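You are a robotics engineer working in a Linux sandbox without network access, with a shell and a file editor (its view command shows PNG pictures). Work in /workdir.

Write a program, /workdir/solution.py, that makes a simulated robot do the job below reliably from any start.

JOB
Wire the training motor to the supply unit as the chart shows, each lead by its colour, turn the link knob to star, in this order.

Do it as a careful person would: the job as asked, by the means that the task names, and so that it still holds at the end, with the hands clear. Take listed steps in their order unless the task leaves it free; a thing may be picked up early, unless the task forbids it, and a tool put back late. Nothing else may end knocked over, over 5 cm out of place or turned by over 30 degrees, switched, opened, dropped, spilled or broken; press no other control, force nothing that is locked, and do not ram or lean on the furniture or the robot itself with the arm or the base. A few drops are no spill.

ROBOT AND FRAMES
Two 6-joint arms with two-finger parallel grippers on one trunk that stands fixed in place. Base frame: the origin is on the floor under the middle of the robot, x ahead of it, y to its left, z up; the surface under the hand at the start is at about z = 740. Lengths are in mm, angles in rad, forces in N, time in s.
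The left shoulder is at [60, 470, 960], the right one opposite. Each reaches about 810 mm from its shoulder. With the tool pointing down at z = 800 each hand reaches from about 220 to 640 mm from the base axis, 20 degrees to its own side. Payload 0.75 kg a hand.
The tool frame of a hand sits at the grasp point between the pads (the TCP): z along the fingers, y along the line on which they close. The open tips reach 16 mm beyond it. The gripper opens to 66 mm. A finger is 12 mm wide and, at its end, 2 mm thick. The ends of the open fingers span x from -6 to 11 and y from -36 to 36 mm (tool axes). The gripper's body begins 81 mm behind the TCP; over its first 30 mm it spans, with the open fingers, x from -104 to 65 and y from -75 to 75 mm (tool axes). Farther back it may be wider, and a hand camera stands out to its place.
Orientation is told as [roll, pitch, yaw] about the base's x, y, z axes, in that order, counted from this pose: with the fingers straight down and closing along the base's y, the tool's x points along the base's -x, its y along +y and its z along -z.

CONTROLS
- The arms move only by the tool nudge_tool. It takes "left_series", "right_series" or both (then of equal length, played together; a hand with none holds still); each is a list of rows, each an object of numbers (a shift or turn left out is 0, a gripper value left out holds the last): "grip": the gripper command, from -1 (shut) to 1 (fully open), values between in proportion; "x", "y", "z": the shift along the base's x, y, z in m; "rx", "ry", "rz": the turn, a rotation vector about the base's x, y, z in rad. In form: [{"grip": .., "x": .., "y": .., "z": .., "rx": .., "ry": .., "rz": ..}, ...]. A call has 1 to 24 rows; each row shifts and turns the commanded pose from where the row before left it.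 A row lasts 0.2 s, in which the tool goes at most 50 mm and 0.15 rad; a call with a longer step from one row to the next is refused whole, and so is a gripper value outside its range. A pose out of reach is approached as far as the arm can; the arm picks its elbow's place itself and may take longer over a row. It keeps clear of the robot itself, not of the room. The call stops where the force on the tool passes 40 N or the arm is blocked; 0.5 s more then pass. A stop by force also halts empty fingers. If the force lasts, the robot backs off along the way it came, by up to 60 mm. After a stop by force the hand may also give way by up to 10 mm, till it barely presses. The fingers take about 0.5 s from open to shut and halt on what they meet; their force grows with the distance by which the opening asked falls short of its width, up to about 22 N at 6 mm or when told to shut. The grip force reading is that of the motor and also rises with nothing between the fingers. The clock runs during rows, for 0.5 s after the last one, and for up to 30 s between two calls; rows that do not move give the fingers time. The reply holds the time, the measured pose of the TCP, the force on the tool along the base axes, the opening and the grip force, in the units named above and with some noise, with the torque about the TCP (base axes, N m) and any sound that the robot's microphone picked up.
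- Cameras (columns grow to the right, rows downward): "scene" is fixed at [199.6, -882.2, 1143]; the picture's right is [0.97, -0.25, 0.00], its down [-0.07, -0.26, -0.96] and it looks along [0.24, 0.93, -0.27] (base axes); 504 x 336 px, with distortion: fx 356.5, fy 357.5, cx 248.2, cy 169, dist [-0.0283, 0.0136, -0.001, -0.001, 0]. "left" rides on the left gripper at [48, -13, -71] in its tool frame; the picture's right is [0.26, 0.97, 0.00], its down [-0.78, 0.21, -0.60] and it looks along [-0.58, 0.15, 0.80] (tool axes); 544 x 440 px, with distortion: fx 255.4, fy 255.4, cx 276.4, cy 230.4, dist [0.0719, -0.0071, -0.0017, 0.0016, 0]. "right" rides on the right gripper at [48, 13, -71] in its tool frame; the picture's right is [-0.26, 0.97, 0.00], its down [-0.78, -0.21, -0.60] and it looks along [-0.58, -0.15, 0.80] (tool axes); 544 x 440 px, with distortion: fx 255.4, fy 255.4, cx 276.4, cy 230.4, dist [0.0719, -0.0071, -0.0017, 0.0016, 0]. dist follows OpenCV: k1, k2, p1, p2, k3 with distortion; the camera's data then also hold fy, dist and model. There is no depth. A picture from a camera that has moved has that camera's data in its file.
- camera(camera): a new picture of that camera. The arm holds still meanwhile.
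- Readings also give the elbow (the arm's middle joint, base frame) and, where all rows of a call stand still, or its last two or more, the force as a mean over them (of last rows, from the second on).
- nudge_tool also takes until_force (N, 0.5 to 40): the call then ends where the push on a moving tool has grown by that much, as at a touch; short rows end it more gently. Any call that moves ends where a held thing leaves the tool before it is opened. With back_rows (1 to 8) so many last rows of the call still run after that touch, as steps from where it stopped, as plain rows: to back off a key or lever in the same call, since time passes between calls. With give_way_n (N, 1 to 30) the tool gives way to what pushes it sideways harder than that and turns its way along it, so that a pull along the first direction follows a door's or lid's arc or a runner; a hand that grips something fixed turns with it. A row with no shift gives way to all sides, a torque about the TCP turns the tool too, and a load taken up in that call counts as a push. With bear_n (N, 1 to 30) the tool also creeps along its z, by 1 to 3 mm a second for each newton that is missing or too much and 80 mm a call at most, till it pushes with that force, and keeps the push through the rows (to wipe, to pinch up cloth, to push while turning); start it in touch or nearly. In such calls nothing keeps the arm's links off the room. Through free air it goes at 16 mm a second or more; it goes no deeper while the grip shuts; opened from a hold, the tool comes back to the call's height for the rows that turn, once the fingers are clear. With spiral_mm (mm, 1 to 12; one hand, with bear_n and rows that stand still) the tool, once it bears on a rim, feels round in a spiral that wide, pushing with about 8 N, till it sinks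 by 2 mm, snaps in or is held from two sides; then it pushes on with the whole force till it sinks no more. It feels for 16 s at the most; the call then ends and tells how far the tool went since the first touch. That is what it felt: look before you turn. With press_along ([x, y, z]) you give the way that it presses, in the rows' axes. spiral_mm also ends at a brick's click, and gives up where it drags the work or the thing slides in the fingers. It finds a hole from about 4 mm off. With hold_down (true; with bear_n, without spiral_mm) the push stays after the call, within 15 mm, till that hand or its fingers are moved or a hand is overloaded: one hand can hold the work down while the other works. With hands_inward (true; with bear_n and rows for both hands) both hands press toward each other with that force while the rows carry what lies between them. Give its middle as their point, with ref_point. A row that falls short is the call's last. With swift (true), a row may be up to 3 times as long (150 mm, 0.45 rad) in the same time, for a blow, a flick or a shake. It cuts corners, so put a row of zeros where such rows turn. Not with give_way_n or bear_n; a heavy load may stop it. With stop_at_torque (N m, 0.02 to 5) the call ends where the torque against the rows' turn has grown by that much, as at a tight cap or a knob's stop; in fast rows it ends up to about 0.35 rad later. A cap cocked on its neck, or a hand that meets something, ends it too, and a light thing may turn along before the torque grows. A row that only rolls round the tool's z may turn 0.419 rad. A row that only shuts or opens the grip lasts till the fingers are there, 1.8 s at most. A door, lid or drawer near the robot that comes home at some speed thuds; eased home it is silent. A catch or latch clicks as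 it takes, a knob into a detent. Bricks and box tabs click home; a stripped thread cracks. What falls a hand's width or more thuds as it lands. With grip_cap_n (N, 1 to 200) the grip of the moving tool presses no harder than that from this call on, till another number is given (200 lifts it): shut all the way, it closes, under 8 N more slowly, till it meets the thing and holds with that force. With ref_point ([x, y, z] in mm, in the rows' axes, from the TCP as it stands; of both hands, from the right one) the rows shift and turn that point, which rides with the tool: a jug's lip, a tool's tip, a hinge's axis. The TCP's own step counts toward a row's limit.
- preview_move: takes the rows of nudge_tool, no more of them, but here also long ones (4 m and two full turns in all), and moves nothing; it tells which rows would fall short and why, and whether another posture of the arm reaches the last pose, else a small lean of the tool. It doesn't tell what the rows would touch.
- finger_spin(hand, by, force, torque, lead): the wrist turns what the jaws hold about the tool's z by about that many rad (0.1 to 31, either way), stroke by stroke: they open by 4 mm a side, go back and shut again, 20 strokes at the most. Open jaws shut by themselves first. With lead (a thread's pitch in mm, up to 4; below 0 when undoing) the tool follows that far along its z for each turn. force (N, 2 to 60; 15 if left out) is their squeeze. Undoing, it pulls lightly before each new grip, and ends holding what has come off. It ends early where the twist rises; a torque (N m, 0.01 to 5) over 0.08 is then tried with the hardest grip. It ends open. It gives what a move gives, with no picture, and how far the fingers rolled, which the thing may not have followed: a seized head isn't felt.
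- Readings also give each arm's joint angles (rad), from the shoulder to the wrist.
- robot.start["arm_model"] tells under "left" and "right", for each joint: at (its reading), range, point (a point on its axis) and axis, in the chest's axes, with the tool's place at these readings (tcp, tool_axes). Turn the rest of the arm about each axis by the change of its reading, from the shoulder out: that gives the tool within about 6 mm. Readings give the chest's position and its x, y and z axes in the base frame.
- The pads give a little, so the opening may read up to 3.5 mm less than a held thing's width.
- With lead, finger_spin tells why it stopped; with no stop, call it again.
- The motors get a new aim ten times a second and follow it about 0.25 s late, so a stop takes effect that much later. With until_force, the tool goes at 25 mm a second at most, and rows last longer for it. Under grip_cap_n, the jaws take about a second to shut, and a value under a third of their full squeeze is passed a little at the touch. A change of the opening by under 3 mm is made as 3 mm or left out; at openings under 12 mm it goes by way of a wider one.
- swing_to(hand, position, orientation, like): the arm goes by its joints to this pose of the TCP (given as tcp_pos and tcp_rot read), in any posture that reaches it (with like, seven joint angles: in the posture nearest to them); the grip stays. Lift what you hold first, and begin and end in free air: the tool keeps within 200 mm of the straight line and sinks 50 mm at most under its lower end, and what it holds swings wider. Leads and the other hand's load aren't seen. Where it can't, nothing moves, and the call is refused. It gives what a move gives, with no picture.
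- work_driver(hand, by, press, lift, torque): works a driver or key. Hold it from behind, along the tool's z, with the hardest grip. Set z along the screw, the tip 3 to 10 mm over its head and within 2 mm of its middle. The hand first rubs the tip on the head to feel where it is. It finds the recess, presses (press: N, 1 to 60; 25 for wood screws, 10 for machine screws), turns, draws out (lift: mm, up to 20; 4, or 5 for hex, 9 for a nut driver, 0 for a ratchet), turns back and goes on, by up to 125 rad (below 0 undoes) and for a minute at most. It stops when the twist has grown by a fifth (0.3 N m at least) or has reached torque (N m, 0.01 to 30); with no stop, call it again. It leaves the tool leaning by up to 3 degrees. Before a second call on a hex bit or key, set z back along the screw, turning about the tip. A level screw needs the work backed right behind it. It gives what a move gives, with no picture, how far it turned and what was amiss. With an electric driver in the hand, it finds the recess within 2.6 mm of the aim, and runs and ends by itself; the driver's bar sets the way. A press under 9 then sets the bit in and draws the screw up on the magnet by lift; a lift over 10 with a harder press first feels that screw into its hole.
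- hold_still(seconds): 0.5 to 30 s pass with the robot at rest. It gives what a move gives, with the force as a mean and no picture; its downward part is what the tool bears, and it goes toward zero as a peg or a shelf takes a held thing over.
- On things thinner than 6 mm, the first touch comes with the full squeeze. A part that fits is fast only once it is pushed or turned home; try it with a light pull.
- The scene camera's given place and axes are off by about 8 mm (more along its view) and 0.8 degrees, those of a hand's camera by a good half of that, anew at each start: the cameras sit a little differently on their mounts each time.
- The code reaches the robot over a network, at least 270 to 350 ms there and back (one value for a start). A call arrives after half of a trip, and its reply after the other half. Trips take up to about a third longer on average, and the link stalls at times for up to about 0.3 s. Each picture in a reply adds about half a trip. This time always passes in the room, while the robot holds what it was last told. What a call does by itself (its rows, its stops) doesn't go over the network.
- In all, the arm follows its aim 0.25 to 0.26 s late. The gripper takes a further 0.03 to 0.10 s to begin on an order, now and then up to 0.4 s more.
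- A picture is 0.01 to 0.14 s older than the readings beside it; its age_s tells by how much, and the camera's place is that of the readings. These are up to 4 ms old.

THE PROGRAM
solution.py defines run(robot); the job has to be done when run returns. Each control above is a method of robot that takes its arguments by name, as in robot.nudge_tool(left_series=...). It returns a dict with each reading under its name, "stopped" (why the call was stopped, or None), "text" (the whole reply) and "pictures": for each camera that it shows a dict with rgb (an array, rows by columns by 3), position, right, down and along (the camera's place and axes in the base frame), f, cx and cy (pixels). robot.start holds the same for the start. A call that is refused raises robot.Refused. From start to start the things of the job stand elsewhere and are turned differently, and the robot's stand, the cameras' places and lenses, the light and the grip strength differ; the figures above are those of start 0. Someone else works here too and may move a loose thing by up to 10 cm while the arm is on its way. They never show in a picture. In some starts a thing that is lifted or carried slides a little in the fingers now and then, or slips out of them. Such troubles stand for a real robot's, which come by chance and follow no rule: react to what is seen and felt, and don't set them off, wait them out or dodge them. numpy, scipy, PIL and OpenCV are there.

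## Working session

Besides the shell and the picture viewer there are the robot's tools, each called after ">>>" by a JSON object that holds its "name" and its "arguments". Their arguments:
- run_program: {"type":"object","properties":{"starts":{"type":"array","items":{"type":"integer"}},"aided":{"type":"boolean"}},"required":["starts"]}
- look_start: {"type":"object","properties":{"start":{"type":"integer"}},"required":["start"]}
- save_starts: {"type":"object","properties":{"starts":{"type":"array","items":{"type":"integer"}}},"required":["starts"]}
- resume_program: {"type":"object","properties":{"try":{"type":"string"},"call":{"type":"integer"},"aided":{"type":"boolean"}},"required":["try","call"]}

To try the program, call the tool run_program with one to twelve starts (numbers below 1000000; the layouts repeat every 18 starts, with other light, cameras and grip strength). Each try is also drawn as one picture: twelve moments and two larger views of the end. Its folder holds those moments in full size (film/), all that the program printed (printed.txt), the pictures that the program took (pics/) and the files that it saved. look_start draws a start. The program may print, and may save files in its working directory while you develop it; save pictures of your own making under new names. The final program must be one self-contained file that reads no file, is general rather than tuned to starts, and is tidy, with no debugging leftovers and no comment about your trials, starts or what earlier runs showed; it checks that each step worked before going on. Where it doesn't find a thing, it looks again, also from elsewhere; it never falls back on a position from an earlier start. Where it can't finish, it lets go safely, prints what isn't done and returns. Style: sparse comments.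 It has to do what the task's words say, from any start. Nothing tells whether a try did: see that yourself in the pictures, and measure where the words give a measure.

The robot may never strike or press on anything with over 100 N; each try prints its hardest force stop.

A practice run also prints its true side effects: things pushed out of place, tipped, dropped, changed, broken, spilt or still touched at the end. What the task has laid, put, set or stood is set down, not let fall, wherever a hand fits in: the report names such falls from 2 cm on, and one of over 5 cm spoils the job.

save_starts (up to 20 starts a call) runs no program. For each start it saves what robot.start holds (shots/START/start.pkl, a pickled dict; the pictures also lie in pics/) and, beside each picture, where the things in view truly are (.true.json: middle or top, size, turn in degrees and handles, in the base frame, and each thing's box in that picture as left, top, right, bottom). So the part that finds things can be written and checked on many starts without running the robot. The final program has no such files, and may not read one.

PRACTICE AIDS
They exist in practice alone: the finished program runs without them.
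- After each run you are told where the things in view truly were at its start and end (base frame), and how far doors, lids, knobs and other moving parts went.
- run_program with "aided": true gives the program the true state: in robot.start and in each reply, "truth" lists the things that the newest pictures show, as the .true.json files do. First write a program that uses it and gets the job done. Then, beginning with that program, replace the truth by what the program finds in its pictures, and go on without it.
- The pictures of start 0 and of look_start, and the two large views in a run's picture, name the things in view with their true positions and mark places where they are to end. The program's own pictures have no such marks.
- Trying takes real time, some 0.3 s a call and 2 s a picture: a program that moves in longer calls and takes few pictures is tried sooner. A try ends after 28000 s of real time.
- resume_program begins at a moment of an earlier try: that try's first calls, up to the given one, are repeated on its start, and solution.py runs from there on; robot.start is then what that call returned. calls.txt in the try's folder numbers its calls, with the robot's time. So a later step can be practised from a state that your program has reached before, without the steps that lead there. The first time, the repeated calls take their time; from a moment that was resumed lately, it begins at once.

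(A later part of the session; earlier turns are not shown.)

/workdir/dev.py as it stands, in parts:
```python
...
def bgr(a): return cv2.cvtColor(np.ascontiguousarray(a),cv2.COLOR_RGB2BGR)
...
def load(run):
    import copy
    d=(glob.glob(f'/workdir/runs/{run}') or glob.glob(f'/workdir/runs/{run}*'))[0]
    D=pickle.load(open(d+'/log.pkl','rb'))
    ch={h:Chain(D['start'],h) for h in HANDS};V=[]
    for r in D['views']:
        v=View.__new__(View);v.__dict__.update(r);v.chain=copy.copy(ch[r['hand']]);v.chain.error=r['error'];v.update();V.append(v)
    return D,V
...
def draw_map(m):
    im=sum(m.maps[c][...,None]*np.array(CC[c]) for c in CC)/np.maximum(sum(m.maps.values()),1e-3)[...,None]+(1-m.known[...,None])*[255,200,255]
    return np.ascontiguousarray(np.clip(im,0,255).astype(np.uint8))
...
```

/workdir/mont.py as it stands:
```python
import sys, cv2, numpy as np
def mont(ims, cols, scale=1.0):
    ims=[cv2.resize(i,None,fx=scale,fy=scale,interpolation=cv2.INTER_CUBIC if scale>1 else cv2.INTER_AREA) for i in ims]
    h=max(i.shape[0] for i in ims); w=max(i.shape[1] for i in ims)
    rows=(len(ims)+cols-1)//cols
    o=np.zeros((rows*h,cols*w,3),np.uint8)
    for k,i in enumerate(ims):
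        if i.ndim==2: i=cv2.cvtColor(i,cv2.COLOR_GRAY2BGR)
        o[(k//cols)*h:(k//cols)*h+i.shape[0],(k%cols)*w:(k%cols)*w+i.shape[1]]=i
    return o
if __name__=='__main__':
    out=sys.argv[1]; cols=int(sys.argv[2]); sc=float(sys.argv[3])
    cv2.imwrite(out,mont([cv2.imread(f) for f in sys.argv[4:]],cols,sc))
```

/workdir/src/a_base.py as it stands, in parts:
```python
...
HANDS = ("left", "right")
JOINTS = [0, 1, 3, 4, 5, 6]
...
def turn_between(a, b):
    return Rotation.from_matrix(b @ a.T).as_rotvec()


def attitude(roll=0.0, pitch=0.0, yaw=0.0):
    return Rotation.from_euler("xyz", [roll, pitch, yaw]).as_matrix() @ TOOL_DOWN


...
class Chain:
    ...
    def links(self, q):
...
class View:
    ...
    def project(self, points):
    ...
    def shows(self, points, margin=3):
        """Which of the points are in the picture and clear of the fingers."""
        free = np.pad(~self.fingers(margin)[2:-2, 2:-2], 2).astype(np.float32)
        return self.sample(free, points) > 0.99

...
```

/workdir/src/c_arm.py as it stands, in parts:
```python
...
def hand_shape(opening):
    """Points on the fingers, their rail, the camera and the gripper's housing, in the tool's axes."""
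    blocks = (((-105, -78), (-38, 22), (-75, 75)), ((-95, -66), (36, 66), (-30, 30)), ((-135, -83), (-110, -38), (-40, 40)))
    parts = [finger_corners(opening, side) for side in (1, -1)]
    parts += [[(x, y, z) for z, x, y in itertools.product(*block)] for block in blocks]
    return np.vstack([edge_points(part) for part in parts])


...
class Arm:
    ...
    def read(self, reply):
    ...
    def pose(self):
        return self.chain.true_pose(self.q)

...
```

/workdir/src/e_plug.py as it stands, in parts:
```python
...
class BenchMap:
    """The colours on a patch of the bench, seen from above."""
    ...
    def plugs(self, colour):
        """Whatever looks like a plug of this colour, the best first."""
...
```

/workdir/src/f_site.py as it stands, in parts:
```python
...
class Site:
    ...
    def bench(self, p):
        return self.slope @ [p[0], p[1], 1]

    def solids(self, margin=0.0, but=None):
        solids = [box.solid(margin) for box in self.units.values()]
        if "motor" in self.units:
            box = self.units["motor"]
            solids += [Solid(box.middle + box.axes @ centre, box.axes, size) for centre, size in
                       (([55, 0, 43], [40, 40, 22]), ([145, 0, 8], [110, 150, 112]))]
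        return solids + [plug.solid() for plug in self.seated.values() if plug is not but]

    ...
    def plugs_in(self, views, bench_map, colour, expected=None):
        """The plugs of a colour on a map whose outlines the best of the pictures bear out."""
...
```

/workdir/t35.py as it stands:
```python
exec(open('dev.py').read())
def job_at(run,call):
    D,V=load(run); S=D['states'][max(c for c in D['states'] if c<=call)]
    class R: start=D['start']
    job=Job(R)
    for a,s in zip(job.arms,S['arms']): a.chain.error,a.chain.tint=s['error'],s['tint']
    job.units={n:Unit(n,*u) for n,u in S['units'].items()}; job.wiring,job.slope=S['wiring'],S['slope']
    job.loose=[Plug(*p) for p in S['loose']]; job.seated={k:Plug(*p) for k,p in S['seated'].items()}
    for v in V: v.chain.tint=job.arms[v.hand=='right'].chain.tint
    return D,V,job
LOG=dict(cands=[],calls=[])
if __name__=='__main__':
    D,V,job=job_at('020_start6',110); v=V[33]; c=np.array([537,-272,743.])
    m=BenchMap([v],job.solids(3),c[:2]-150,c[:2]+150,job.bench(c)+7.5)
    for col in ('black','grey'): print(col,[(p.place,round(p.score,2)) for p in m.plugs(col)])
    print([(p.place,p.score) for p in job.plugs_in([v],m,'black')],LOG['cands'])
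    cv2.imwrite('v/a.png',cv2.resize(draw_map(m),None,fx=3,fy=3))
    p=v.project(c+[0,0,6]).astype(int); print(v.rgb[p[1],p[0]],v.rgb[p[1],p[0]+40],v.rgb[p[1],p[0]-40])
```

```bash
cd /workdir && cat > t44.py <<'E'
exec(open('dev.py').read())
for run in ('021_start16','021_start0','021_start13'):
    D,V=load(run)
    class R: start=D['start']
    A={h:Arm(R,h) for h in HANDS}; E=[];E2=[];E3=[];E4=[];E5=[]
    for v in V:
        o=D['calls'][v.call-1][2]; prev=D['calls'][v.call-2][2]; h=v.hand; a=A[h]
        if h+'_joint angles' not in prev: continue
        a.read(prev); E.append(np.degrees(a.q-v.q)); p,Rr=a.chain.pose(v.q)
        E2.append(np.degrees(np.array(prev[h+'_joint angles'])[JOINTS]-v.q)); E3.append(prev[h+'_tcp_pos']-p)
        E4.append(np.degrees(turn_between(Rr,attitude(*prev[h+'_tcp_rot'])))); E5.append(np.degrees(turn_between(Rr,a.chain.pose(a.q)[1])))
    for n,e in zip(('fused','joints','pos','rot','fusedrot'),(E,E2,E3,E4,E5)): print(run,n,np.std(e,0),np.percentile(np.abs(e),[50,90],axis=0).ravel())
print(o.keys())
E
python t44.py
```

```text
021_start16 fused [0.08 0.09 0.14 0.06 0.07 0.1 ] [0.03 0.05 0.05 0.04 0.05 0.04 0.14 0.17 0.25 0.1  0.12 0.17]
021_start16 joints [0.08 0.1  0.14 0.06 0.07 0.1 ] [0.04 0.05 0.05 0.04 0.05 0.04 0.16 0.19 0.25 0.1  0.12 0.17]
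021_start16 pos [0.66 0.51 0.36] [0.2  0.2  0.31 1.09 0.75 0.81]
021_start16 rot [0.05 0.05 0.04] [0.03 0.04 0.03 0.07 0.08 0.07]
021_start16 fusedrot [0.05 0.04 0.05] [0.03 0.03 0.04 0.07 0.07 0.08]
021_start0 fused [0.11 0.14 0.21 0.1  0.14 0.15] [0.03 0.06 0.07 0.04 0.07 0.07 0.21 0.35 0.5  0.18 0.24 0.27]
021_start0 joints [0.1  0.14 0.21 0.1  0.14 0.15] [0.04 0.05 0.07 0.04 0.07 0.07 0.22 0.32 0.46 0.18 0.25 0.27]
021_start0 pos [0.64 0.6  0.35] [0.22 0.2  0.32 1.32 1.15 0.81]
021_start0 rot [0.07 0.09 0.04] [0.04 0.04 0.03 0.12 0.15 0.07]
021_start0 fusedrot [0.06 0.08 0.05] [0.03 0.03 0.04 0.13 0.14 0.08]
021_start13 fused [0.08 0.1  0.18 0.1  0.12 0.12] [0.05 0.09 0.08 0.05 0.07 0.05 0.15 0.23 0.39 0.15 0.19 0.18]
021_start13 joints [0.09 0.11 0.18 0.1  0.12 0.12] [0.05 0.09 0.1  0.05 0.06 0.05 0.15 0.25 0.35 0.15 0.19 0.18]
021_start13 pos [0.38 0.7  0.31] [0.27 0.25 0.27 0.83 1.18 0.61]
021_start13 rot [0.06 0.07 0.04] [0.04 0.04 0.03 0.08 0.11 0.06]
021_start13 fusedrot [0.05 0.07 0.05] [0.03 0.04 0.04 0.09 0.12 0.1 ]
dict_keys(['stopped', 'text', 'taken', 'truth', 'pictures'])
```

```bash
cd /workdir && cat > t44.py <<'E'
exec(open('dev.py').read())
for run in ('021_start16','021_start0'):
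    D,V=load(run)
    class R: start=D['start']
    A={h:Arm(R,h) for h in HANDS}
    for v in V:
        prev=D['calls'][v.call-2][2]; h=v.hand; a=A[h]
        if h+'_joint angles' not in prev or v.tag.split()[0] not in ('held','missed'): continue
        a.read(prev); p,Rr=a.chain.pose(v.q); print(run,v.call,v.tag,h[0],np.degrees(a.q-v.q),prev[h+'_tcp_pos']-p,np.degrees(v.q))
E
python t44.py
```

```text
021_start16 74 held green l [-0.02 -0.05 -0.02  0.02  0.1   0.04] [0.08 0.13 0.54] [ 52.15  48.14  67.59 -12.73  59.7   58.46]
021_start16 101 held blue l [ 0.   -0.12  0.08 -0.01  0.06  0.03] [-0.11  0.24  0.84] [ 49.18  42.85  77.68 -12.61  54.25  56.58]
021_start16 110 missed blue l [-0.02 -0.11  0.06 -0.01  0.02 -0.02] [0.16 0.21 0.74] [ 47.34  43.71  75.84 -12.89  54.86  55.14]
021_start16 113 held blue l [-0.04 -0.03 -0.03  0.04  0.04  0.03] [0.29 0.1  0.35] [ 49.69  42.03  78.52 -13.97  54.04  58.58]
021_start16 141 held black l [-0.01 -0.07 -0.02  0.05  0.07 -0.03] [ 0.14 -0.1   0.64] [ 42.64  32.13  96.97 -12.78  44.42  51.83]
021_start16 168 held grey l [-0.03 -0.19  0.05  0.06  0.14 -0.05] [-0.16  0.27  1.37] [ 46.24  37.2   88.26 -13.46  49.26  55.05]
021_start16 194 held brown l [-0.01 -0.1  -0.01  0.09  0.02 -0.1 ] [ 0.14 -0.2   0.88] [ 38.39  29.04 102.47 -12.87  41.46  48.12]
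021_start16 245 held green r [-0.02 -0.08  0.05 -0.    0.03 -0.04] [ 0.04 -0.3   0.52] [ 53.89  48.66  66.27 -13.42  58.37  62.32]
021_start16 271 held black r [-0.04 -0.08  0.01  0.02 -0.02  0.01] [0.38 0.   0.77] [ 51.54  42.35  77.67 -13.83  52.1   61.81]
021_start16 298 held brown r [ 0.02 -0.13  0.01 -0.03  0.11 -0.08] [-0.06  0.01  1.06] [ 48.    37.6   87.19 -14.3   47.39  59.55]
021_start16 326 held blue r [ 0.03 -0.02 -0.03 -0.02  0.1  -0.02] [-0.12  0.06  0.28] [ 41.06  28.18 103.41 -15.    38.5   53.99]
021_start16 376 held grey r [-0.   -0.05  0.    0.01  0.06 -0.03] [-0.02 -0.05  0.42] [ 45.01  32.61  96.44 -15.53  42.55  58.24]
021_start16 385 missed grey r [ 0.01 -0.02 -0.02 -0.04  0.01 -0.08] [0.17 0.13 0.13] [ 42.07  34.46  92.21 -12.17  44.37  51.36]
021_start16 388 held grey r [-0.02 -0.06  0.18  0.   -0.12 -0.02] [-0.35 -0.49 -0.31] [ 44.43  33.21  94.54 -12.61  44.3   54.33]
021_start16 397 missed grey r [ 0.02  0.01 -0.03 -0.06  0.04 -0.03] [0.11 0.07 0.02] [ 41.85  34.63  91.94 -11.46  45.68  51.02]
021_start16 400 held grey r [-0.02 -0.07  0.08 -0.03 -0.05 -0.08] [ 0.07 -0.26  0.19] [ 44.18  32.88  95.03 -11.89  43.81  54.06]
021_start16 409 missed grey r [ 0.02 -0.   -0.06 -0.02  0.08  0.3 ] [0.09 0.09 0.26] [ 42.06  34.54  91.49 -11.79  45.83  51.72]
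021_start16 412 held grey r [-0.02 -0.   -0.02  0.    0.   -0.04] [-0.01 -0.08  0.2 ] [ 44.36  33.07  94.54 -11.91  44.61  55.04]
021_start16 421 missed grey r [-0.01 -0.02 -0.04  0.02  0.08  0.01] [ 0.08 -0.09  0.35] [ 41.99  35.1   91.65 -11.2   44.85  51.67]
021_start16 424 held grey r [-0.03  0.05 -0.   -0.09  0.11  0.01] [-0.01 -0.61 -0.4 ] [ 44.26  32.72  94.69 -12.22  43.76  55.11]
021_start16 433 missed grey r [-0.   -0.05  0.03 -0.09 -0.03  0.1 ] [ 0.19 -0.16  0.28] [ 41.81  35.06  91.08 -10.52  46.22  50.32]
021_start16 436 held grey r [-0.01 -0.02 -0.08  0.01  0.12 -0.09] [0.06 0.06 0.5 ] [ 44.24  33.02  94.7  -11.91  44.7   54.98]
021_start16 488 held grey r [-0.04 -0.07 -0.01  0.04  0.07 -0.01] [ 0.12 -0.17  0.57] [ 45.46  31.99  96.78 -14.92  42.15  58.11]
021_start16 505 held grey r [-0.02 -0.1  -0.05  0.04  0.11 -0.05] [0.3  0.02 0.91] [ 44.39  32.92  95.97 -14.66  42.68  57.58]
021_start16 514 missed grey r [-0.01 -0.02 -0.05  0.03  0.06  0.  ] [0.17 0.01 0.35] [ 42.28  34.75  91.85 -13.21  44.64  53.11]
021_start16 517 held grey r [ 0.01  0.01 -0.08  0.03  0.03 -0.04] [0.23 0.34 0.12] [ 44.56  32.83  95.32 -13.55  43.33  56.42]
021_start0 74 held green l [ 0.   -0.03 -0.09  0.05  0.09  0.03] [ 0.09 -0.35  0.68] [47.95 48.02 66.86 -7.25 48.31 52.57]
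021_start0 101 held blue l [ 0.   -0.01 -0.06  0.03  0.13 -0.08] [-0.04 -0.03  0.36] [ 47.36  46.84  69.66 -14.63  53.25  53.77]
021_start0 128 held grey l [-0.01  0.03 -0.07  0.04  0.07 -0.06] [ 0.09 -0.03  0.04] [ 44.21  41.36  80.03 -14.93  48.05  52.14]
021_start0 137 missed grey l [ 0.01  0.02 -0.07  0.06  0.05 -0.01] [ 0.01 -0.3   0.16] [ 41.48  43.72  74.65 -12.03  51.86  45.39]
021_start0 140 held grey l [-0.07 -0.   -0.   -0.03 -0.05 -0.02] [0.55 0.47 0.17] [ 43.68  41.66  78.21 -12.34  49.86  48.72]
021_start0 166 held black l [-0.01 -0.02 -0.07  0.04  0.08 -0.06] [ 0.18 -0.19  0.51] [ 40.74  37.02  87.94 -14.35  43.92  48.76]
021_start0 192 held brown l [ 0.01  0.   -0.05  0.02  0.06  0.02] [-0.07 -0.09  0.15] [ 36.78  32.91  95.11 -13.31  40.25  44.38]
021_start0 239 held green r [ 0.03 -0.12  0.07  0.01  0.01 -0.05] [-0.32  0.15  0.85] [48.9  49.53 65.27 -8.18 48.46 55.56]
021_start0 264 held black r [-0.02 -0.08  0.03 -0.01  0.01 -0.08] [ 0.06 -0.08  0.67] [ 48.66  47.54  67.69 -14.19  54.77  56.8 ]
021_start0 289 held brown r [ 0.   -0.09  0.03  0.02  0.05 -0.09] [-0.07 -0.08  0.64] [ 45.19  42.73  77.1  -14.63  49.34  54.46]
021_start0 317 held grey r [ 0.01 -0.09  0.03 -0.02  0.04 -0.07] [-0.09  0.01  0.63] [ 42.02  37.67  86.95 -15.38  44.08  52.9 ]
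021_start0 343 held blue r [-0.01 -0.09  0.03  0.    0.06 -0.11] [-0.05 -0.1   0.62] [ 37.93  34.04  93.06 -14.32  41.24  48.81]
```

```bash
cd /workdir && cat > t45.py <<'E'
exec(open('t35.py').read().split("if __name__")[0])
def note(*a): pass
run,col,a,b=sys.argv[1],sys.argv[2],int(sys.argv[3]),int(sys.argv[4]); 
D,V=load(run); D,V,job=job_at(run,V[b].call)
W=V[a:b+1]
m=BenchMap(W,job.solids(4),(190,-560),(640,560),job.bench([400,0])+7.5)
print([(p.place.astype(int),round(float(p.score),2)) for p in m.plugs(col)])
F=job.plugs_in(W,m,col); print([(p.place.astype(int),round(float(p.score),2)) for p in F])
T=[t['centre'] for c in D['calls'][V[a].call:V[b].call] for t in c[2].get('truth',[]) if t['name']==col+' plug']; print(np.unique(T,axis=0))
im=cv2.resize(draw_map(m),None,fx=1.7,fy=1.7); c=np.array([*map(float,sys.argv[5:7]),746.]); ims=[]
for v in sorted([v for v in W if v.shows(c[None]).all()],key=lambda v:np.linalg.norm(v.place-c))[:5]:
    ims.append(cv2.resize(cv2.getRectSubPix(bgr(v.rgb),(100,100),tuple(map(float,v.project(c)))),None,fx=3,fy=3,interpolation=cv2.INTER_CUBIC))
row=np.hstack(ims); out=np.zeros((im.shape[0]+row.shape[0],max(im.shape[1],row.shape[1]),3),np.uint8); out[:im.shape[0],:im.shape[1]]=im; out[im.shape[0]:,:row.shape[1]]=row
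cv2.imwrite('v/a.png',out)
E
python t45.py 021_start1 grey 61 70 394 -136; sed -n 1,75p src/d_see.py
```

```text
[(array([ 401, -127,  745]), 1.0), (array([383, 345, 745]), 0.58), (array([578, 344, 745]), 0.53)]
[(array([577, 346, 743]), 1.02), (array([384, 347, 744]), 0.93)]
[[ 397. -138.  746.]
 [ 522.   80.  788.]]


# Colours: judged against the bench mat, since each camera has its own cast and exposure.

COLOURS = ("brown", "black", "grey", "blue", "green")


def ramp(value, low, high):
    return np.clip((value - low) / (high - low), 0, 1)


def mat_tint(views):
    """The mat's red and blue over its green, as this camera sees them."""
    spots = np.array([[x, y, BENCH] for x in range(290, 470, 10) for y in range(-330, 330, 10)], float)
    seen = np.concatenate([v.sample(v.rgb, spots)[v.shows(spots)] for v in views]) + 2.0
    seen = np.log(seen[seen.max(1) <= max(240, np.percentile(seen.max(1), 10))])
    return np.median(seen[:, ::2] - seen[:, 1:2], axis=0)


def colour_maps(view):
    """For each colour, how well each pixel has it, from 0 to 1."""
    rgb = cv2.GaussianBlur(view.rgb.astype(np.float32), (0, 0), 0.7)
    log = np.log(rgb + 6)
    red, blue = (log[..., 2 * k] - log[..., 1] - np.float32(view.chain.tint[k]) for k in (0, 1))
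    burnt = ramp(rgb.max(2), 238, 252)
    mat = ((np.abs(red) < 0.07) & (np.abs(blue) < 0.08) & (rgb[..., 1] > 70)) | (burnt > 0.5)
    usual = np.median(log[..., 1][mat]) if mat.sum() > 2000 else np.log(200.0)
    near = [cv2.GaussianBlur(a.astype(np.float32), (0, 0), 18) for a in (log[..., 1] * mat, mat)]
    light = log[..., 1] - (near[0] + 0.05 * np.float32(usual)) / (near[1] + 0.05)
    maps = {"blue": ramp(blue - red, 0.42, 0.75) * ramp(blue, 0.2, 0.4),
            "green": ramp(-red, 0.17, 0.4) * ramp(blue, 0.25, 0.1),
            "brown": ramp(red, 0.06, 0.17) * ramp(-light, 0.1, 0.3),
            "red": ramp(red, 0.3, 0.5)}
    plain = 1 - np.max([maps[c] for c in ("blue", "green", "brown")], axis=0)
    neutral = ramp(blue - red, 0.05, 0.21)
    maps["black"] = plain * ramp(-light + 0.25 * neutral, 0.72, 0.95)
    maps["grey"] = plain * neutral * (1 - maps["black"]) * (1 - burnt) * (1 - cv2.dilate(maps["blue"], np.ones((5, 5))))
    maps["mat"] = 1 - np.max([maps[c] for c in COLOURS], axis=0)
    return maps


# The two units: each has a row of five sockets with coloured rings on its front.

RING_RADIUS, SOCKET_PITCH, SOCKET_HEIGHT = 10.0, 40.0, 48.0
UNIT_SIZE = np.array([87.0, 216.0, 80.0])
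RINGS = {"supply": (None, None, None, "blue", "green"), "motor": ("green", "red", "red", "red", "blue")}


class Solid:
    """A box that the hands must keep clear of."""

    def __init__(self, centre, axes, size):
        self.centre, self.axes, self.half = centre, axes, np.asarray(size) / 2

    def distance(self, points):
        out = np.abs((points - self.centre) @ self.axes) - self.half
        return np.linalg.norm(np.maximum(out, 0), axis=-1) + np.minimum(out.max(-1), 0)

    def hides(self, view, points):
        eye = (view.place - self.centre) @ self.axes
        ray = (points - view.place) @ self.axes + 1e-9
        a, b = (-self.half - eye) / ray, (self.half - eye) / ray
        enter, leave = np.minimum(a, b).max(-1), np.maximum(a, b).min(-1)
        return (enter < leave) & (enter < 1) & (leave > 0)


class Unit:
    def __init__(self, name, middle, yaw):
        self.name, self.middle, self.yaw = name, np.array(middle, float), yaw

    @property
    def axes(self):
        """Inward, to the left, up."""
        return turn(self.yaw * UP)
```

View /workdir/v/a.png

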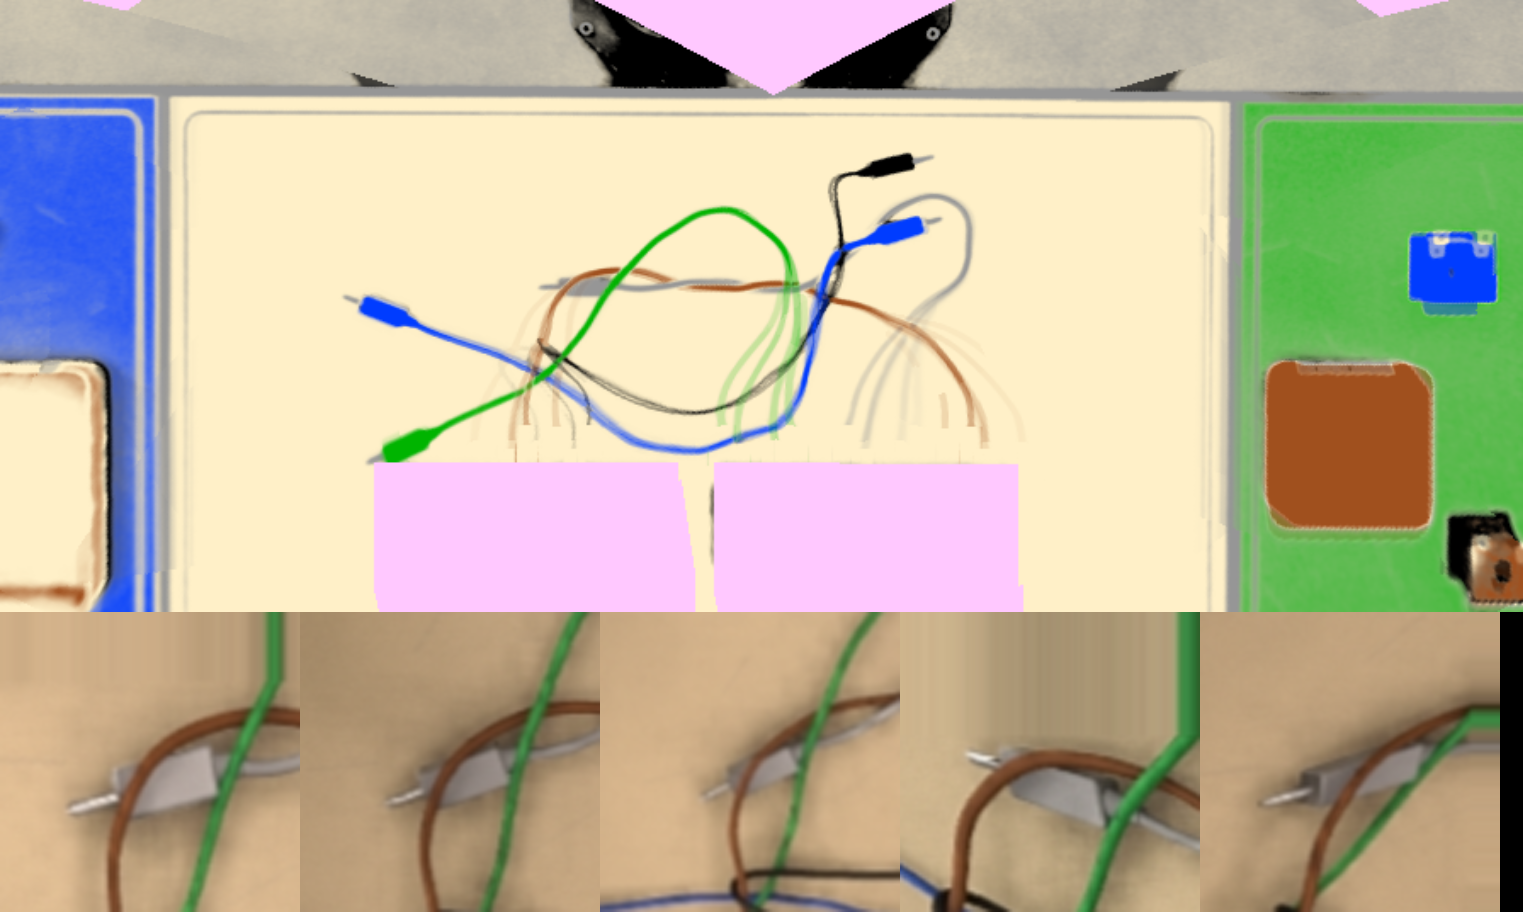

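```bash
cd /workdir && cat > t46.py <<'E'
exec(open('dev.py').read())
D,V=load('021_start4')
class R: start=D['start']
a=Arm(R,'left')
for i in (122,123,124,366,367,368,377,378,387,388,397,398,406,407,408):
    n,k,o=D['calls'][i-1]; a.read(o); p,Rr=a.chain.pose(a.q); S=p+hand_shape(20)@Rr.T; r=np.hypot(*S[:,:2].T); j=r.argmin()
    print(i,p,np.degrees(a.q),np.degrees(o['left_tcp_rot']),'near',S[j],r[j].round(),'minx',S[:,0].min().round(), 'wrist',a.chain.links(a.q)[2][4], o['text'][:0])
print(D['calls'][367][2]['text']); print(np.degrees(a.chain.limits))
E
python t46.py; grep -E "grey|down|grasp" runs/021_start4/log.txt | grep -v view | sed -n '/^\[11[0-9]\]/,$p' | grep -B3 -A0 TROUBLE | cut -c1-170
```

```text
122 [241.95  74.83 769.92] [ 69.14  42.81  84.    -8.98  69.21 162.32] [ -2.01 -17.7   89.09] near [162.47  23.83 860.56] 164.0 minx 162.0 wrist [233.76  14.21 960.08] 
123 [241.87  74.92 769.83] [ 69.14  42.82  84.01  -8.98  69.21 162.32] [ -2.01 -17.82  89.09] near [162.4   23.89 860.46] 164.0 minx 162.0 wrist [233.71  14.23 959.97] 
124 [241.66  74.95 769.73] [ 69.18  42.83  84.02  -9.01  69.22 162.32] [ -2.01 -17.82  89.09] near [162.12  23.94 860.32] 164.0 minx 162.0 wrist [233.4   14.15 959.83] 
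366 [240.71 101.13 769.9 ] [ 68.88  38.22  93.23 -11.49  63.2  156.19] [ -1.89 -17.3   81.19] near [155.22  62.25 861.09] 167.0 minx 155.0 wrist [224.83  43.44 960.48] 
367 [240.7  101.06 769.84] [ 68.88  38.23  93.22 -11.49  63.18 156.19] [ -1.89 -17.3   81.19] near [155.21  62.21 861.03] 167.0 minx 155.0 wrist [224.82  43.4  960.43] 
368 [240.43 101.26 769.19] [ 68.9   38.59  92.77 -11.42  63.81 156.19] [ -1.72 -17.7   81.3 ] near [155.27  61.43 860.28] 167.0 minx 155.0 wrist [225.2   41.9  959.31] 
377 [240.62 105.47 770.2 ] [ 68.41  37.42  94.61 -11.    62.23 156.02] [ -1.6  -16.79  81.59] near [156.07  66.66 862.28] 170.0 minx 156.0 wrist [226.49  49.29 961.37] 
378 [240.48 105.67 770.12] [ 68.42  37.41  94.67 -11.    62.2  156.02] [ -1.6  -16.79  81.59] near [155.93  66.87 862.2 ] 170.0 minx 156.0 wrist [226.36  49.47 961.29] 
387 [241.51  99.35 770.33] [ 68.72  38.45  92.6  -11.11  63.58 156.42] [ -1.78 -17.19  81.82] near [156.73  59.65 861.82] 168.0 minx 157.0 wrist [226.82  41.88 961.08] 
388 [241.42  99.36 770.25] [ 68.72  38.46  92.6  -11.1   63.57 156.42] [ -1.78 -17.19  81.82] near [156.65  59.65 861.75] 168.0 minx 157.0 wrist [226.75  41.87 960.99] 
397 [242.32  99.14 769.54] [ 68.81  38.55  92.64 -11.57  63.33 156.3 ] [ -2.18 -17.19  81.3 ] near [156.69  60.21 860.57] 168.0 minx 157.0 wrist [226.08  41.74 960.19] 
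398 [242.32  99.06 769.55] [ 68.81  38.55  92.63 -11.57  63.32 156.3 ] [ -2.18 -17.19  81.3 ] near [156.68  60.15 860.58] 168.0 minx 157.0 wrist [226.06  41.71 960.21] 
406 [249.34 104.76 765.44] [ 62.    43.3   85.1    1.32  73.01 141.  ] [ 14.73 -15.81  77.58] near [187.69  70.19 850.28] 200.0 minx 188.0 wrist [287.36  42.46 951.39] 
407 [247.44 105.44 765.6 ] [ 62.12  42.65  86.21   1.49  71.93 141.  ] [ 14.32 -15.3   77.69] near [185.52  71.76 850.59] 199.0 minx 186.0 wrist [284.86  45.14 952.32] 
408 [237.22 106.33 758.66] [ 63.33  43.92  85.89   1.5   72.87 141.18] [ 15.58 -16.79  76.32] near [175.89  71.26 843.52] 190.0 minx 176.0 wrist [276.15  39.77 942.93] 
time_s: 642.0
left_tcp_pos: [240.5, 101.2, 769.2]
left_tcp_rot: [-0.03, -0.309, 1.419]
left_contact_force: [-2.2, 6.7, 2.6]
left_moment: [-0.09, -0.06, -0.06]
left_gripper_width: 25.8
left_finger_force: 0.0
left_joint angles: [1.203, 0.674, 0.0, 1.62, -0.199, 1.114, 2.726]
left_elbow: [143.8, 252.0, 1156.9]
left hand out of reach, approached as far as the arm can: row 1 (row 1: the arm would meet the robot's body; short by 7.0 mm and 0.0 rad)
right_tcp_pos: [305.3, -432.2, 1024.1]
right_tcp_rot: [-0.009, -0.047, -0.026]
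right_contact_force: [2.1, 1.0, 0.6]
right_moment: [0.03, -0.01, -0.06]
right_gripper_width: 65.5
right_finger_force: 0.1
right_joint angles: [0.168, -0.387, 0.0, 2.082, -0.019, 1.405, 0.195]
right_elbow: [2.0, -480.0, 1260.0]
left joints allow a turn about the tool's z of: [1.92, 0.0]
chest position: [-0.0, 0.1, 960.0]
chest axes: [[1.0, 0.0, 0.0], [0.0, 1.0, 0.0], [0.0, 0.0, 1.0]]
[[-175.  175.]
 [-104.   70.]
 [   2.  178.]
 [-175.  175.]
 [-105.  126.]
 [-175.  175.]]
[114] TASK grey supply left 15.0 [234.76  77.64 746.73]
[117] grasp 0.38 (array([-4. ,  0. , -2.8]), array([15.,  0.]), 26)
[124]   down [-3.01 -0.33 11.14] [0.6 1.6 2.5]
[124] TROUBLE the fingers do not get down beside the grey plug
--
[206]   down [ 0.27 -0.08  0.38] [0.8 1.4 2.3]
[225] grasp 7.63 (array([-8. ,  0. ,  0.4]), array([15.,  0.]), 18)
[232]   down [-0.19  0.61  3.58] [-3.  -0.1 16.8]
[232] TROUBLE the fingers do not get down beside the black plug
--
[359] TASK grey supply left 15.0 [235.17 105.6  746.11]
[361] grasp 0.38 (array([-4. ,  0. , -2.8]), array([15.,  0.]), 26)
[368]   down [-3.92  0.58  9.66] [-2.2  6.7  2.6]
[368] TROUBLE the fingers do not get down beside the grey plug
[368] TASK grey supply left 15.0 [236.02 108.04 744.39]
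[371] grasp 0.74 (array([-1. ,  0. , -2.8]), array([15.,  0.]), 26)
[378]   down [-2.77  0.9  10.15] [ 0.5 -1.4  3. ]
[378] TROUBLE the fingers do not get down beside the grey plug
[378] TASK grey supply left 15.0 [236.13 107.75 744.69]
[381] grasp 0.86 (array([-8. ,  0. , -2.8]), array([15.,  0.]), 26)
[388]   down [-2.08 -0.52 10.4 ] [0.4 1.2 2.4]
[388] TROUBLE the fingers do not get down beside the grey plug
[388] TASK grey supply left 15.0 [236.09 107.59 745.  ]
[391] grasp 3.38 (array([-4. ,  0. , -2.8]), array([15.,  0.]), 26)
[398]   down [-5.86 -1.51 10.2 ] [-2.1  4.6  3. ]
[398] TROUBLE the fingers do not get down beside the grey plug
```

```bash
cd /workdir && sed -n '/^\[21[0-9]\]/,$p' runs/021_start6/log.txt | grep -v -E "survey|   in |view" | awk '!/ push / || /^\[(37|39|40|51|52)/' | cut -c1-175 | head -120
```

```text
[215] loose brown[ 374 -222]1.57 black[ 534 -251]1.59 grey[ 360 -258]1.48 blue[ 413 -187]1.67 green[ 292 -154]1.67
[215] TASK green motor right 15.0 [ 292.53 -154.45  747.26]
[217] grasp 1.91 (array([-4. ,  0. , -2.8]), array([15.,  8.]), 18)
[221] near [ 291.88 -152.37  746.73] 7.61 [-3.03  1.77] 0.99 1.0 T[ 285 -162  746] e[1.8 3.4 0.3]
[225]   down [-2.95 -0.73  5.35] [-3.4 -2.  26.2]
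[225] TROUBLE the fingers do not get down beside the green plug
[225] TASK black motor right 15.0 [ 534.54 -251.55  742.55]
[231] grasp inf None
[231] grasp 1.61 (array([-4. ,  0. , -2.8]), array([-20.,   0.]), 26)
[234] near [ 532.63 -253.03  742.91] 5.29 [-1.08 -2.23] 0.92 0.99 T[ 533 -263  746] e[ 2.2  2.4 -3.2]
[238]   down [-0.99 -2.34 -2.56] [ 9.   2.6 -2.3]
[239] shut 12.0 [-0.64  0.   10.13] -19.62 T[ 529 -263  747] e[ 4.   1.6 -4.2]
[242] put down [ 359.47 -123.38  748.22] 12.0
[244] TASK brown motor right 15.0 [ 374.54 -222.13  744.47]
[247] grasp 2.01 (array([-4. ,  0. , -1.2]), array([15.,  0.]), 26)
[250] near [ 373.6  -216.24  744.61] 5.95 [ 1.34 -3.18] 1.0 1.0 T[ 373 -227  747] e[ 1.6  2.8 -2.2]
[253]   down [-1.56  1.54  0.59] [-5.1 -5.2  1.8]
[254] shut 12.0 [-3.69 -0.   17.04] 14.82 T[ 375 -234  747] e[ 1.5 10.1 -2.2]
[257] hold 12.0 0.0 [-0. -0.  0.] -0.0 T[ 493 -114  787] e[-4.7  2.  -3.1]
[257] TROUBLE the brown plug sits badly in the fingers
[259] put down [412.68 -50.48 746.87] 12.0
[261] TASK grey motor right 15.0 [ 360.87 -258.67  743.87]
[266] grasp 0.38 (array([-4. ,  0. , -2.8]), array([15.,  0.]), 26)
[269] near [ 336.14 -227.63  743.06] 4.13 [ 1.2  -0.53] 0.99 0.97 T[ 336 -236  746] e[ 2.   0.6 -2.8]
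[272]   down [-0.74  1.88  0.13] [-4.3 -4.1  2.2]
[273] shut 12.0 [-3.76 -0.   14.76] 14.94 T[ 337 -235  747] e[ 3.8  0.3 -3.8]
[276] hold 12.0 1.0 [-0.37  0.2   2.13] 0.71 T[ 482 -155  787] e[ 4.2  2.  -3.5]
[276] ring [-0.    0.08  0.01] roll 0.0 482.75
[290] SEATED motor grey T[ 522 -160  788] t90
[290] TASK blue motor right 15.0 [ 413.4  -187.43  744.03]
[293] grasp 0.42 (array([-4. ,  0. , -2.8]), array([15.,  0.]), 26)
[296] near [ 417.34 -193.15  743.82] 5.5 [ 1.05 -3.39] 0.99 0.99 T[ 416 -203  747] e[ 1.4  1.9 -3. ]
[300]   down [ 2.18 -1.05 -0.78] [ 6.1  7.4 -5. ]
[301] shut 12.0 [ 0.91  0.   13.42] 15.09 T[ 414 -204  747] e[ 3.3  2.9 -3. ]
[304] hold 12.0 1.0 [ 2.44 -0.08  1.35] 1.12 T[ 488 -193  788] e[ 4.3  2.3 -2.6]
[304] ring [ 0.   -0.06 -0.23] roll -0.0 463.71
[318] SEATED motor blue T[ 522 -200  788] t90
[318] TASK green motor right 15.0 [ 291.51 -153.77  745.21]
[321] grasp 1.97 (array([-4. ,  0. , -2.8]), array([15., -8.]), 18)
[324] near [ 288.1  -177.31  746.07] 6.88 [-0.54 -0.1 ] 0.99 0.99 T[ 282 -188  746] e[ 2.3  3.6 -0. ]
[327]   down [ 0.36 -0.53 -0.47] [0.6 1.  2.2]
[328] shut 12.0 [-2.18 -0.   13.31] 14.72 T[ 282 -187  747] e[ 2.9  2.3 -1.1]
[331] hold 12.0 1.0 [ 2.6   0.22 -0.58] 0.34 T[487 -34 785] e[ 3.2  2.1 -2.8]
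[331] ring [ 0.   -0.3  -0.53] roll 12.0 539.33
[343] SEATED motor green T[522 -40 788] t90
[343] TASK black motor right 15.0 [ 359.47 -123.38  748.22]
[346] TROUBLE the black plug is not where it was
[346] TASK brown motor right 15.0 [412.68 -50.48 746.87]
[350] grasp 1.7 (array([-8. ,  0. , -2.8]), array([15.,  0.]), 26)
[353] near [ 427.75 -105.17  748.91] 10.8 [ 2.36 -4.3 ] 0.97 0.96 T[ 433 -108  752] e[ 2.7  2.7 -2.8]
[356]   down [-0.82 -3.1  -2.6 ] [-1.6 -2.1  2.4]
[357] shut 12.0 [-8.31  0.   13.06] 14.82 T[ 433 -111  751] e[ 2.7  2.5 -1.8]
[360] hold 12.0 1.0 [-0.26 -0.    1.05] 1.62 T[ 485 -113  786] e[ 2.9  3.3 -1.6]
[360] ring [-0.    0.06 -0.41] roll 0.0 508.73
[370]   push 21 -0.7 0 [ 0.72 -4.04] [10.65  0.04  0.07] [-26.   -5.4   4.4]  T[ 516 -120  787] t92
[371]   push 22 -2.5 0 [ 0.28 -3.75] [11.84  0.19 -0.12] [-17.5   5.6  10. ]  T[ 517 -120  787] t93
[372]   push 24 -1 0 [-0.3  -3.14] [11.81  0.42 -0.11] [-33.1  -8.9   3.5]  T[ 517 -120  787] t93
[373]   push 24 1 0 [-1.17 -2.84] [14.26  0.42  0.01] [-31.6  -8.2   1.2]  T[ 520 -120  788] t91
[374]   push 26 -1 1.5 [-1.56 -3.  ] [14.92  1.01 -0.37] [-19.4   8.3   8.9]  T[ 520 -120  787] t92
[375]   push 26 -1 -1.5 [-3.24 -2.14] [15.31 -0.39  0.02] [-33.7  -3.8   4.1]  T[ 520 -120  787] t92
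[376]   push 29 -2 0 [-0.57 -2.68] [16.44  0.29  0.18] [-21.2   9.    6.2]  T[ 520 -120  787] t92
[377] STOP stopped in row 3 (right hand): the arm was blocked; the commanded pose is now the measured one
[377]   push 33 -1 0 [-0.91 -3.36] [15.99  0.23  0.92] [-3.5 -2.8  2.2]  T[ 520 -120  787] t92
[379] NOSNAP motor brown T[ 518 -120  788] t91
[382] inspect motor brown 0 1.0 [-2.46 -0.19 -0.28] T[ 518 -120  788] t91
[382] RESEAT motor brown 2.46 right
[390]   push 9 0 0 [0. 0.] [13.95  0.5   0.22] [-12.4  -1.8   1.3]  T[ 518 -120  788] t91
[391]   push 12 0 0 [-0.27  0.26] [14.57  0.38  0.5 ] [-12.5  -0.5  -0.2]  T[ 519 -120  788] t91
[392]   push 15 -0.7 0 [-0.09 -0.3 ] [15.42  0.46  0.17] [-10.6   4.5   4.4]  T[ 520 -120  788] t91
[393]   push 18 -0.7 0 [-0.17  0.24] [15.37  0.59  0.19] [-16.5   1.6   2.1]  T[ 520 -120  788] t91
[394]   push 21 -0.7 0 [-0.57  0.47] [15.39  0.69  0.23] [-26.3  -3.7   1. ]  T[ 520 -120  788] t91
[395]   push 22 -2.5 0 [-1.    0.48] [16.29  0.47  0.7 ] [-16.3   8.    5.5]  T[ 520 -120  787] t92
[396]   push 24 -1 0 [-0.66 -0.7 ] [16.29  0.64  0.96] [-31.6  -8.5  -1.1]  T[ 520 -120  788] t92
[397] STOP stopped in row 3 (right hand): the force on the tool passed its limit at 40 N (the readings are from after the stop); the commanded pose is now the measured one
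[397]   push 24 1 0 [-0.91 -1.92] [15.97 -0.04  0.88] [-3.2 -3.4  1.9] snap T[ 519 -120  788] t90
[399] SEATED motor brown T[ 518 -120  788] t91
[421] loose black[ 462 -166]1.06
[421] TASK black motor right 15.0 [ 462.38 -166.18  744.06]
[426] grasp inf None
[426] grasp 2.95 (array([-11. ,   0. ,  -2.8]), array([-20.,   0.]), 26)
[429] near [ 462.39 -164.21  750.51] 12.56 [0.77 4.57] 0.81 0.82 T[ 451 -171  749] e[4.  3.7 1.6]
[432]   down [-0.55 -0.33  0.62] [-6.4 -4.   2.9]
[433] shut 12.4 [-9.17  0.    9.9 ] -20.5 T[ 450 -169  748] e[4.8 2.3 2.6]
[436] put down [ 407.31 -138.8   751.33] 12.0
[438] STOP stopped in row 4 (right hand): the held thing left the tool; the commanded pose is now the measured one
[438] TASK black motor right 15.0 [ 407.31 -138.8   751.33]
[441] grasp 2.75 (array([-4. ,  0. , -1.2]), array([15.,  0.]), 26)
[444] near [ 390.54 -131.35  745.46] 7.06 [-1.18 -5.04] 0.85 0.85 T[ 381 -135  748] e[ 1.5  3.9 -2.7]
[448]   down [-4.02  0.44  3.02] [ 4.3 -4.1 13.7]
[448] TROUBLE the fingers do not get down beside the black plug
[448] TASK black motor right 15.0 [ 390.23 -131.62  745.18]
[451] grasp 2.57 (array([-1. ,  0. , -1.2]), array([15.,  0.]), 26)
[454] near [ 387.97 -134.92  745.31] 6.88 [ 0.03 -6.26] 0.86 0.89 T[ 378 -139  748] e[ 2.   4.  -2.7]
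[458]   down [-3.08  1.39  1.83] [ 5.2 -2.3  9.4]
[459] shut 13.2 [-1.1  -0.   17.03] 15.01 T[ 376 -139  747] e[ 4.   3.  -1.7]
[463] hold 12.0 0.0 [-0.  0. -0.] 0.0 T[494 -74 789] e[-2.2  1.7 -3.8]
[463] TROUBLE the black plug sits badly in the fingers
[465] put down [412.2  -75.21 746.87] 12.0
[467] TASK black motor right 15.0 [412.2  -75.21 746.87]
[470] grasp 2.17 (array([-4. ,  0. , -1.2]), array([15.,  0.]), 26)
[473] near [407.93 -77.04 750.21] 12.02 [ 2.22 -0.82] 0.86 0.83 T[409 -76 761] e[  6.4   1.8 -10.5]
[477]   down [-1.17  0.89 -2.01] [-2.7 -2.8  2.6]
[478] shut 12.0 [-5.32  0.   13.46] 14.42 T[409 -78 759] e[ 6.6  3.1 -8.5]
[481] hold 12.0 0.98 [-2.83  0.46 10.06] 9.86 T[479 -76 789] e[ 4.6  3.  -3.3]
[483] hold 12.0 0.98 [-0.27  0.45  0.82] 1.46 T[488 -70 792] e[ 4.2  3.1 -2.5]
[483] ring [ 0.   -0.13 -0.27] roll 6.0 538.72
[496] SEATED motor black T[522 -80 788] t91
[499] inspect motor brown 0 0.99 [-2.87  0.26 -0.02] T[ 518 -120  788] t91
[499] inspect motor grey None 0.99 [-0.31 -0.46 -0.19] T[ 521 -160  788] t91
[499] inspect motor black None 0.95 [ 1.54 -0.33 -0.07] T[522 -80 788] t91
[499] inspect motor blue None 0.99 [ 0.16 -0.23  0.09] T[ 521 -200  788] t90
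[499] inspect motor green None 0.99 [ 0.84 -0.54 -0.18] T[522 -40 788] t90
[502] inspect supply grey 0 0.92 [ 0.45 -0.37  0.05] T[522 130 788] t90
[502] inspect supply blue None 0.97 [ 0.16 -0.38  0.12] T[521  90 788] t90
[502] inspect supply black None 0.72 [ 1.38  0.12 -0.34] T[522 170 788] t90
[502] inspect supply green None 0.96 [ 0.84 -0.08 -0.08] T[522  50 788] t90
[502] inspect supply brown None 1.0 [ 0.43 -0.11 -0.16] T[522 210 788] t90
[502] RESEAT motor brown 2.87 right
[510]   push 5 0 0 [0. 0.] [ 8.02 -0.57 -3.89] [-13.9  -6.9   2.2]  T[ 515 -120  786] t94
[511]   push 9 0 0 [0. 0.] [ 8.1  -0.57 -3.95] [-19.2  -6.6   1.5]  T[ 516 -120  786] t94
```

```bash
cd /workdir && sed -n '/^\[50[2-9]\]/,$p' runs/021_start6/log.txt | cut -c1-175 | head -40; grep -n -E "view [0-9]+ (held brown|held black|near black|seat brown|near green|above black)" runs/021_start6/log.txt | tr '\n' ';'
```

```text
[502] view 98 seat grey
[502] inspect supply grey 0 0.92 [ 0.45 -0.37  0.05] T[522 130 788] t90
[502] inspect supply blue None 0.97 [ 0.16 -0.38  0.12] T[521  90 788] t90
[502] inspect supply black None 0.72 [ 1.38  0.12 -0.34] T[522 170 788] t90
[502] inspect supply green None 0.96 [ 0.84 -0.08 -0.08] T[522  50 788] t90
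[502] inspect supply brown None 1.0 [ 0.43 -0.11 -0.16] T[522 210 788] t90
[502] RESEAT motor brown 2.87 right
[510]   push 5 0 0 [0. 0.] [ 8.02 -0.57 -3.89] [-13.9  -6.9   2.2]  T[ 515 -120  786] t94
[511]   push 9 0 0 [0. 0.] [ 8.1  -0.57 -3.95] [-19.2  -6.6   1.5]  T[ 516 -120  786] t94
[512]   push 12 0 0 [-0.02  0.17] [ 8.18 -0.58 -3.94] [-19.7  -6.8   0.9]  T[ 516 -121  786] t94
[513]   push 15 -0.7 0 [0.01 0.21] [ 9.04 -0.51 -5.13] [-11.8   4.5   0.9]  T[ 516 -121  786] t96
[514]   push 18 -0.7 0 [-0.14  3.21] [ 9.27 -0.29 -5.07] [-23.9  -4.   -2.2]  T[ 516 -121  786] t96
[515]   push 21 -0.7 0 [-0.75  4.55] [10.76 -0.5  -3.49] [-25.6  -2.1  -3.9]  T[ 517 -121  787] t94
[516]   push 22 -2.5 0 [-0.53  1.28] [16.3   0.99 -1.11] [-14.    9.2   2.6]  T[ 522 -120  787] t92
[517]   push 24 -1 0 [-4.04 -5.  ] [16.6   1.08 -1.59] [-35.2  -4.9   5.1]  T[ 522 -120  787] t92
[518] STOP stopped in row 3 (right hand): the arm was blocked (hand on something outside); the commanded pose is now the measured one
[518]   push 24 1 0 [-5. -5.] [16.66  0.61 -2.8 ] [5.9 0.2 2.7]  T[ 522 -120  787] t93
[519] STOP stopped in row 6 (right hand): the arm was blocked (hand on something outside); the commanded pose is now the measured one
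[519]   push 26 -1 1.5 [-5. -5.] [16.98  1.04 -3.38] [-1.9 -6.5  1.8]  T[ 522 -120  787] t95
[520] STOP stopped in row 5 (right hand): the force on the tool passed its limit at 40 N (the readings are from after the stop); the commanded pose is now the measured one
[520]   push 26 -1 -1.5 [-5.   -3.77] [16.87 -0.41 -3.44] [-2.5 -5.   0.9]  T[ 522 -120  787] t94
[521] STOP stopped in row 6 (right hand): the arm was blocked; the commanded pose is now the measured one
[521]   push 29 -2 0 [-2.77 -3.01] [17.54  0.58 -3.37] [-3.5 -2.5  3.3]  T[ 522 -120  786] t95
[522] STOP stopped in row 4 (right hand): the force on the tool passed its limit at 40 N (the readings are from after the stop); the commanded pose is now the measured one
[522]   push 33 -1 0 [-4.12 -2.79] [16.91  0.54 -3.08] [-3.3 -3.8  3.3]  T[ 522 -120  787] t94
[524] NOSNAP motor brown T[ 522 -120  788] t91
[527] view 99 seat brown
[527] inspect motor brown 0 0.98 [ 0.47 -0.18  0.03] T[ 522 -120  788] t91
[529] view 100 seat brown
[529] inspect motor brown 0 0.98 [ 0.51 -0.27 -0.07] T[ 522 -120  788] t91
[529] inspect motor grey None 0.98 [-0.42 -0.43 -0.18] T[ 521 -160  788] t90
[529] inspect motor black None 0.95 [ 1.79 -0.33 -0.19] T[522 -80 788] t90
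[529] inspect motor blue None 0.97 [-0.04 -0.17  0.  ] T[ 521 -200  788] t90
[529] inspect motor green None 0.99 [ 0.64 -0.27 -0.1 ] T[522 -40 788] t90
[532] view 101 seat grey
[532] inspect supply grey 0 0.96 [ 0.34 -0.53  0.04] T[522 130 788] t90
[532] inspect supply blue None 0.96 [ 0.09 -0.6   0.16] T[521  90 788] t90
[532] inspect supply black None 0.76 [ 1.66 -0.17 -0.31] T[522 170 788] t90
[532] inspect supply green None 0.97 [ 0.84 -0.24 -0.03] T[522  50 788] t90
[532] inspect supply brown None 1.0 [ 0.41 -0.33 -0.28] T[522 210 788] t90
38:[67] view 29 near green;98:[142] view 37 above black;100:[145] view 38 near black;104:[153] view 39 held black;125:[179] view 42 held brown;154:[221] view 54 near green;159:[231] view 55 above black;162:[234] view 56 near black;174:[257] view 59 held brown;226:[324] view 68 near green;244:[346] view 70 above black;254:[360] view 74 held brown;276:[382] view 75 seat brown;302:[426] view 86 above black;305:[429] view 87 near black;312:[441] view 88 above black;314:[444] view 89 near black;319:[451] view 90 above black;321:[454] view 91 near black;325:[463] view 92 held black;330:[470] view 93 above black;332:[473] view 94 near black;336:[481] view 95 held black;338:[483] view 96 held black;352:[499] view 97 seat brown;384:[527] view 99 seat brown;386:[529] view 100 seat brown;
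```

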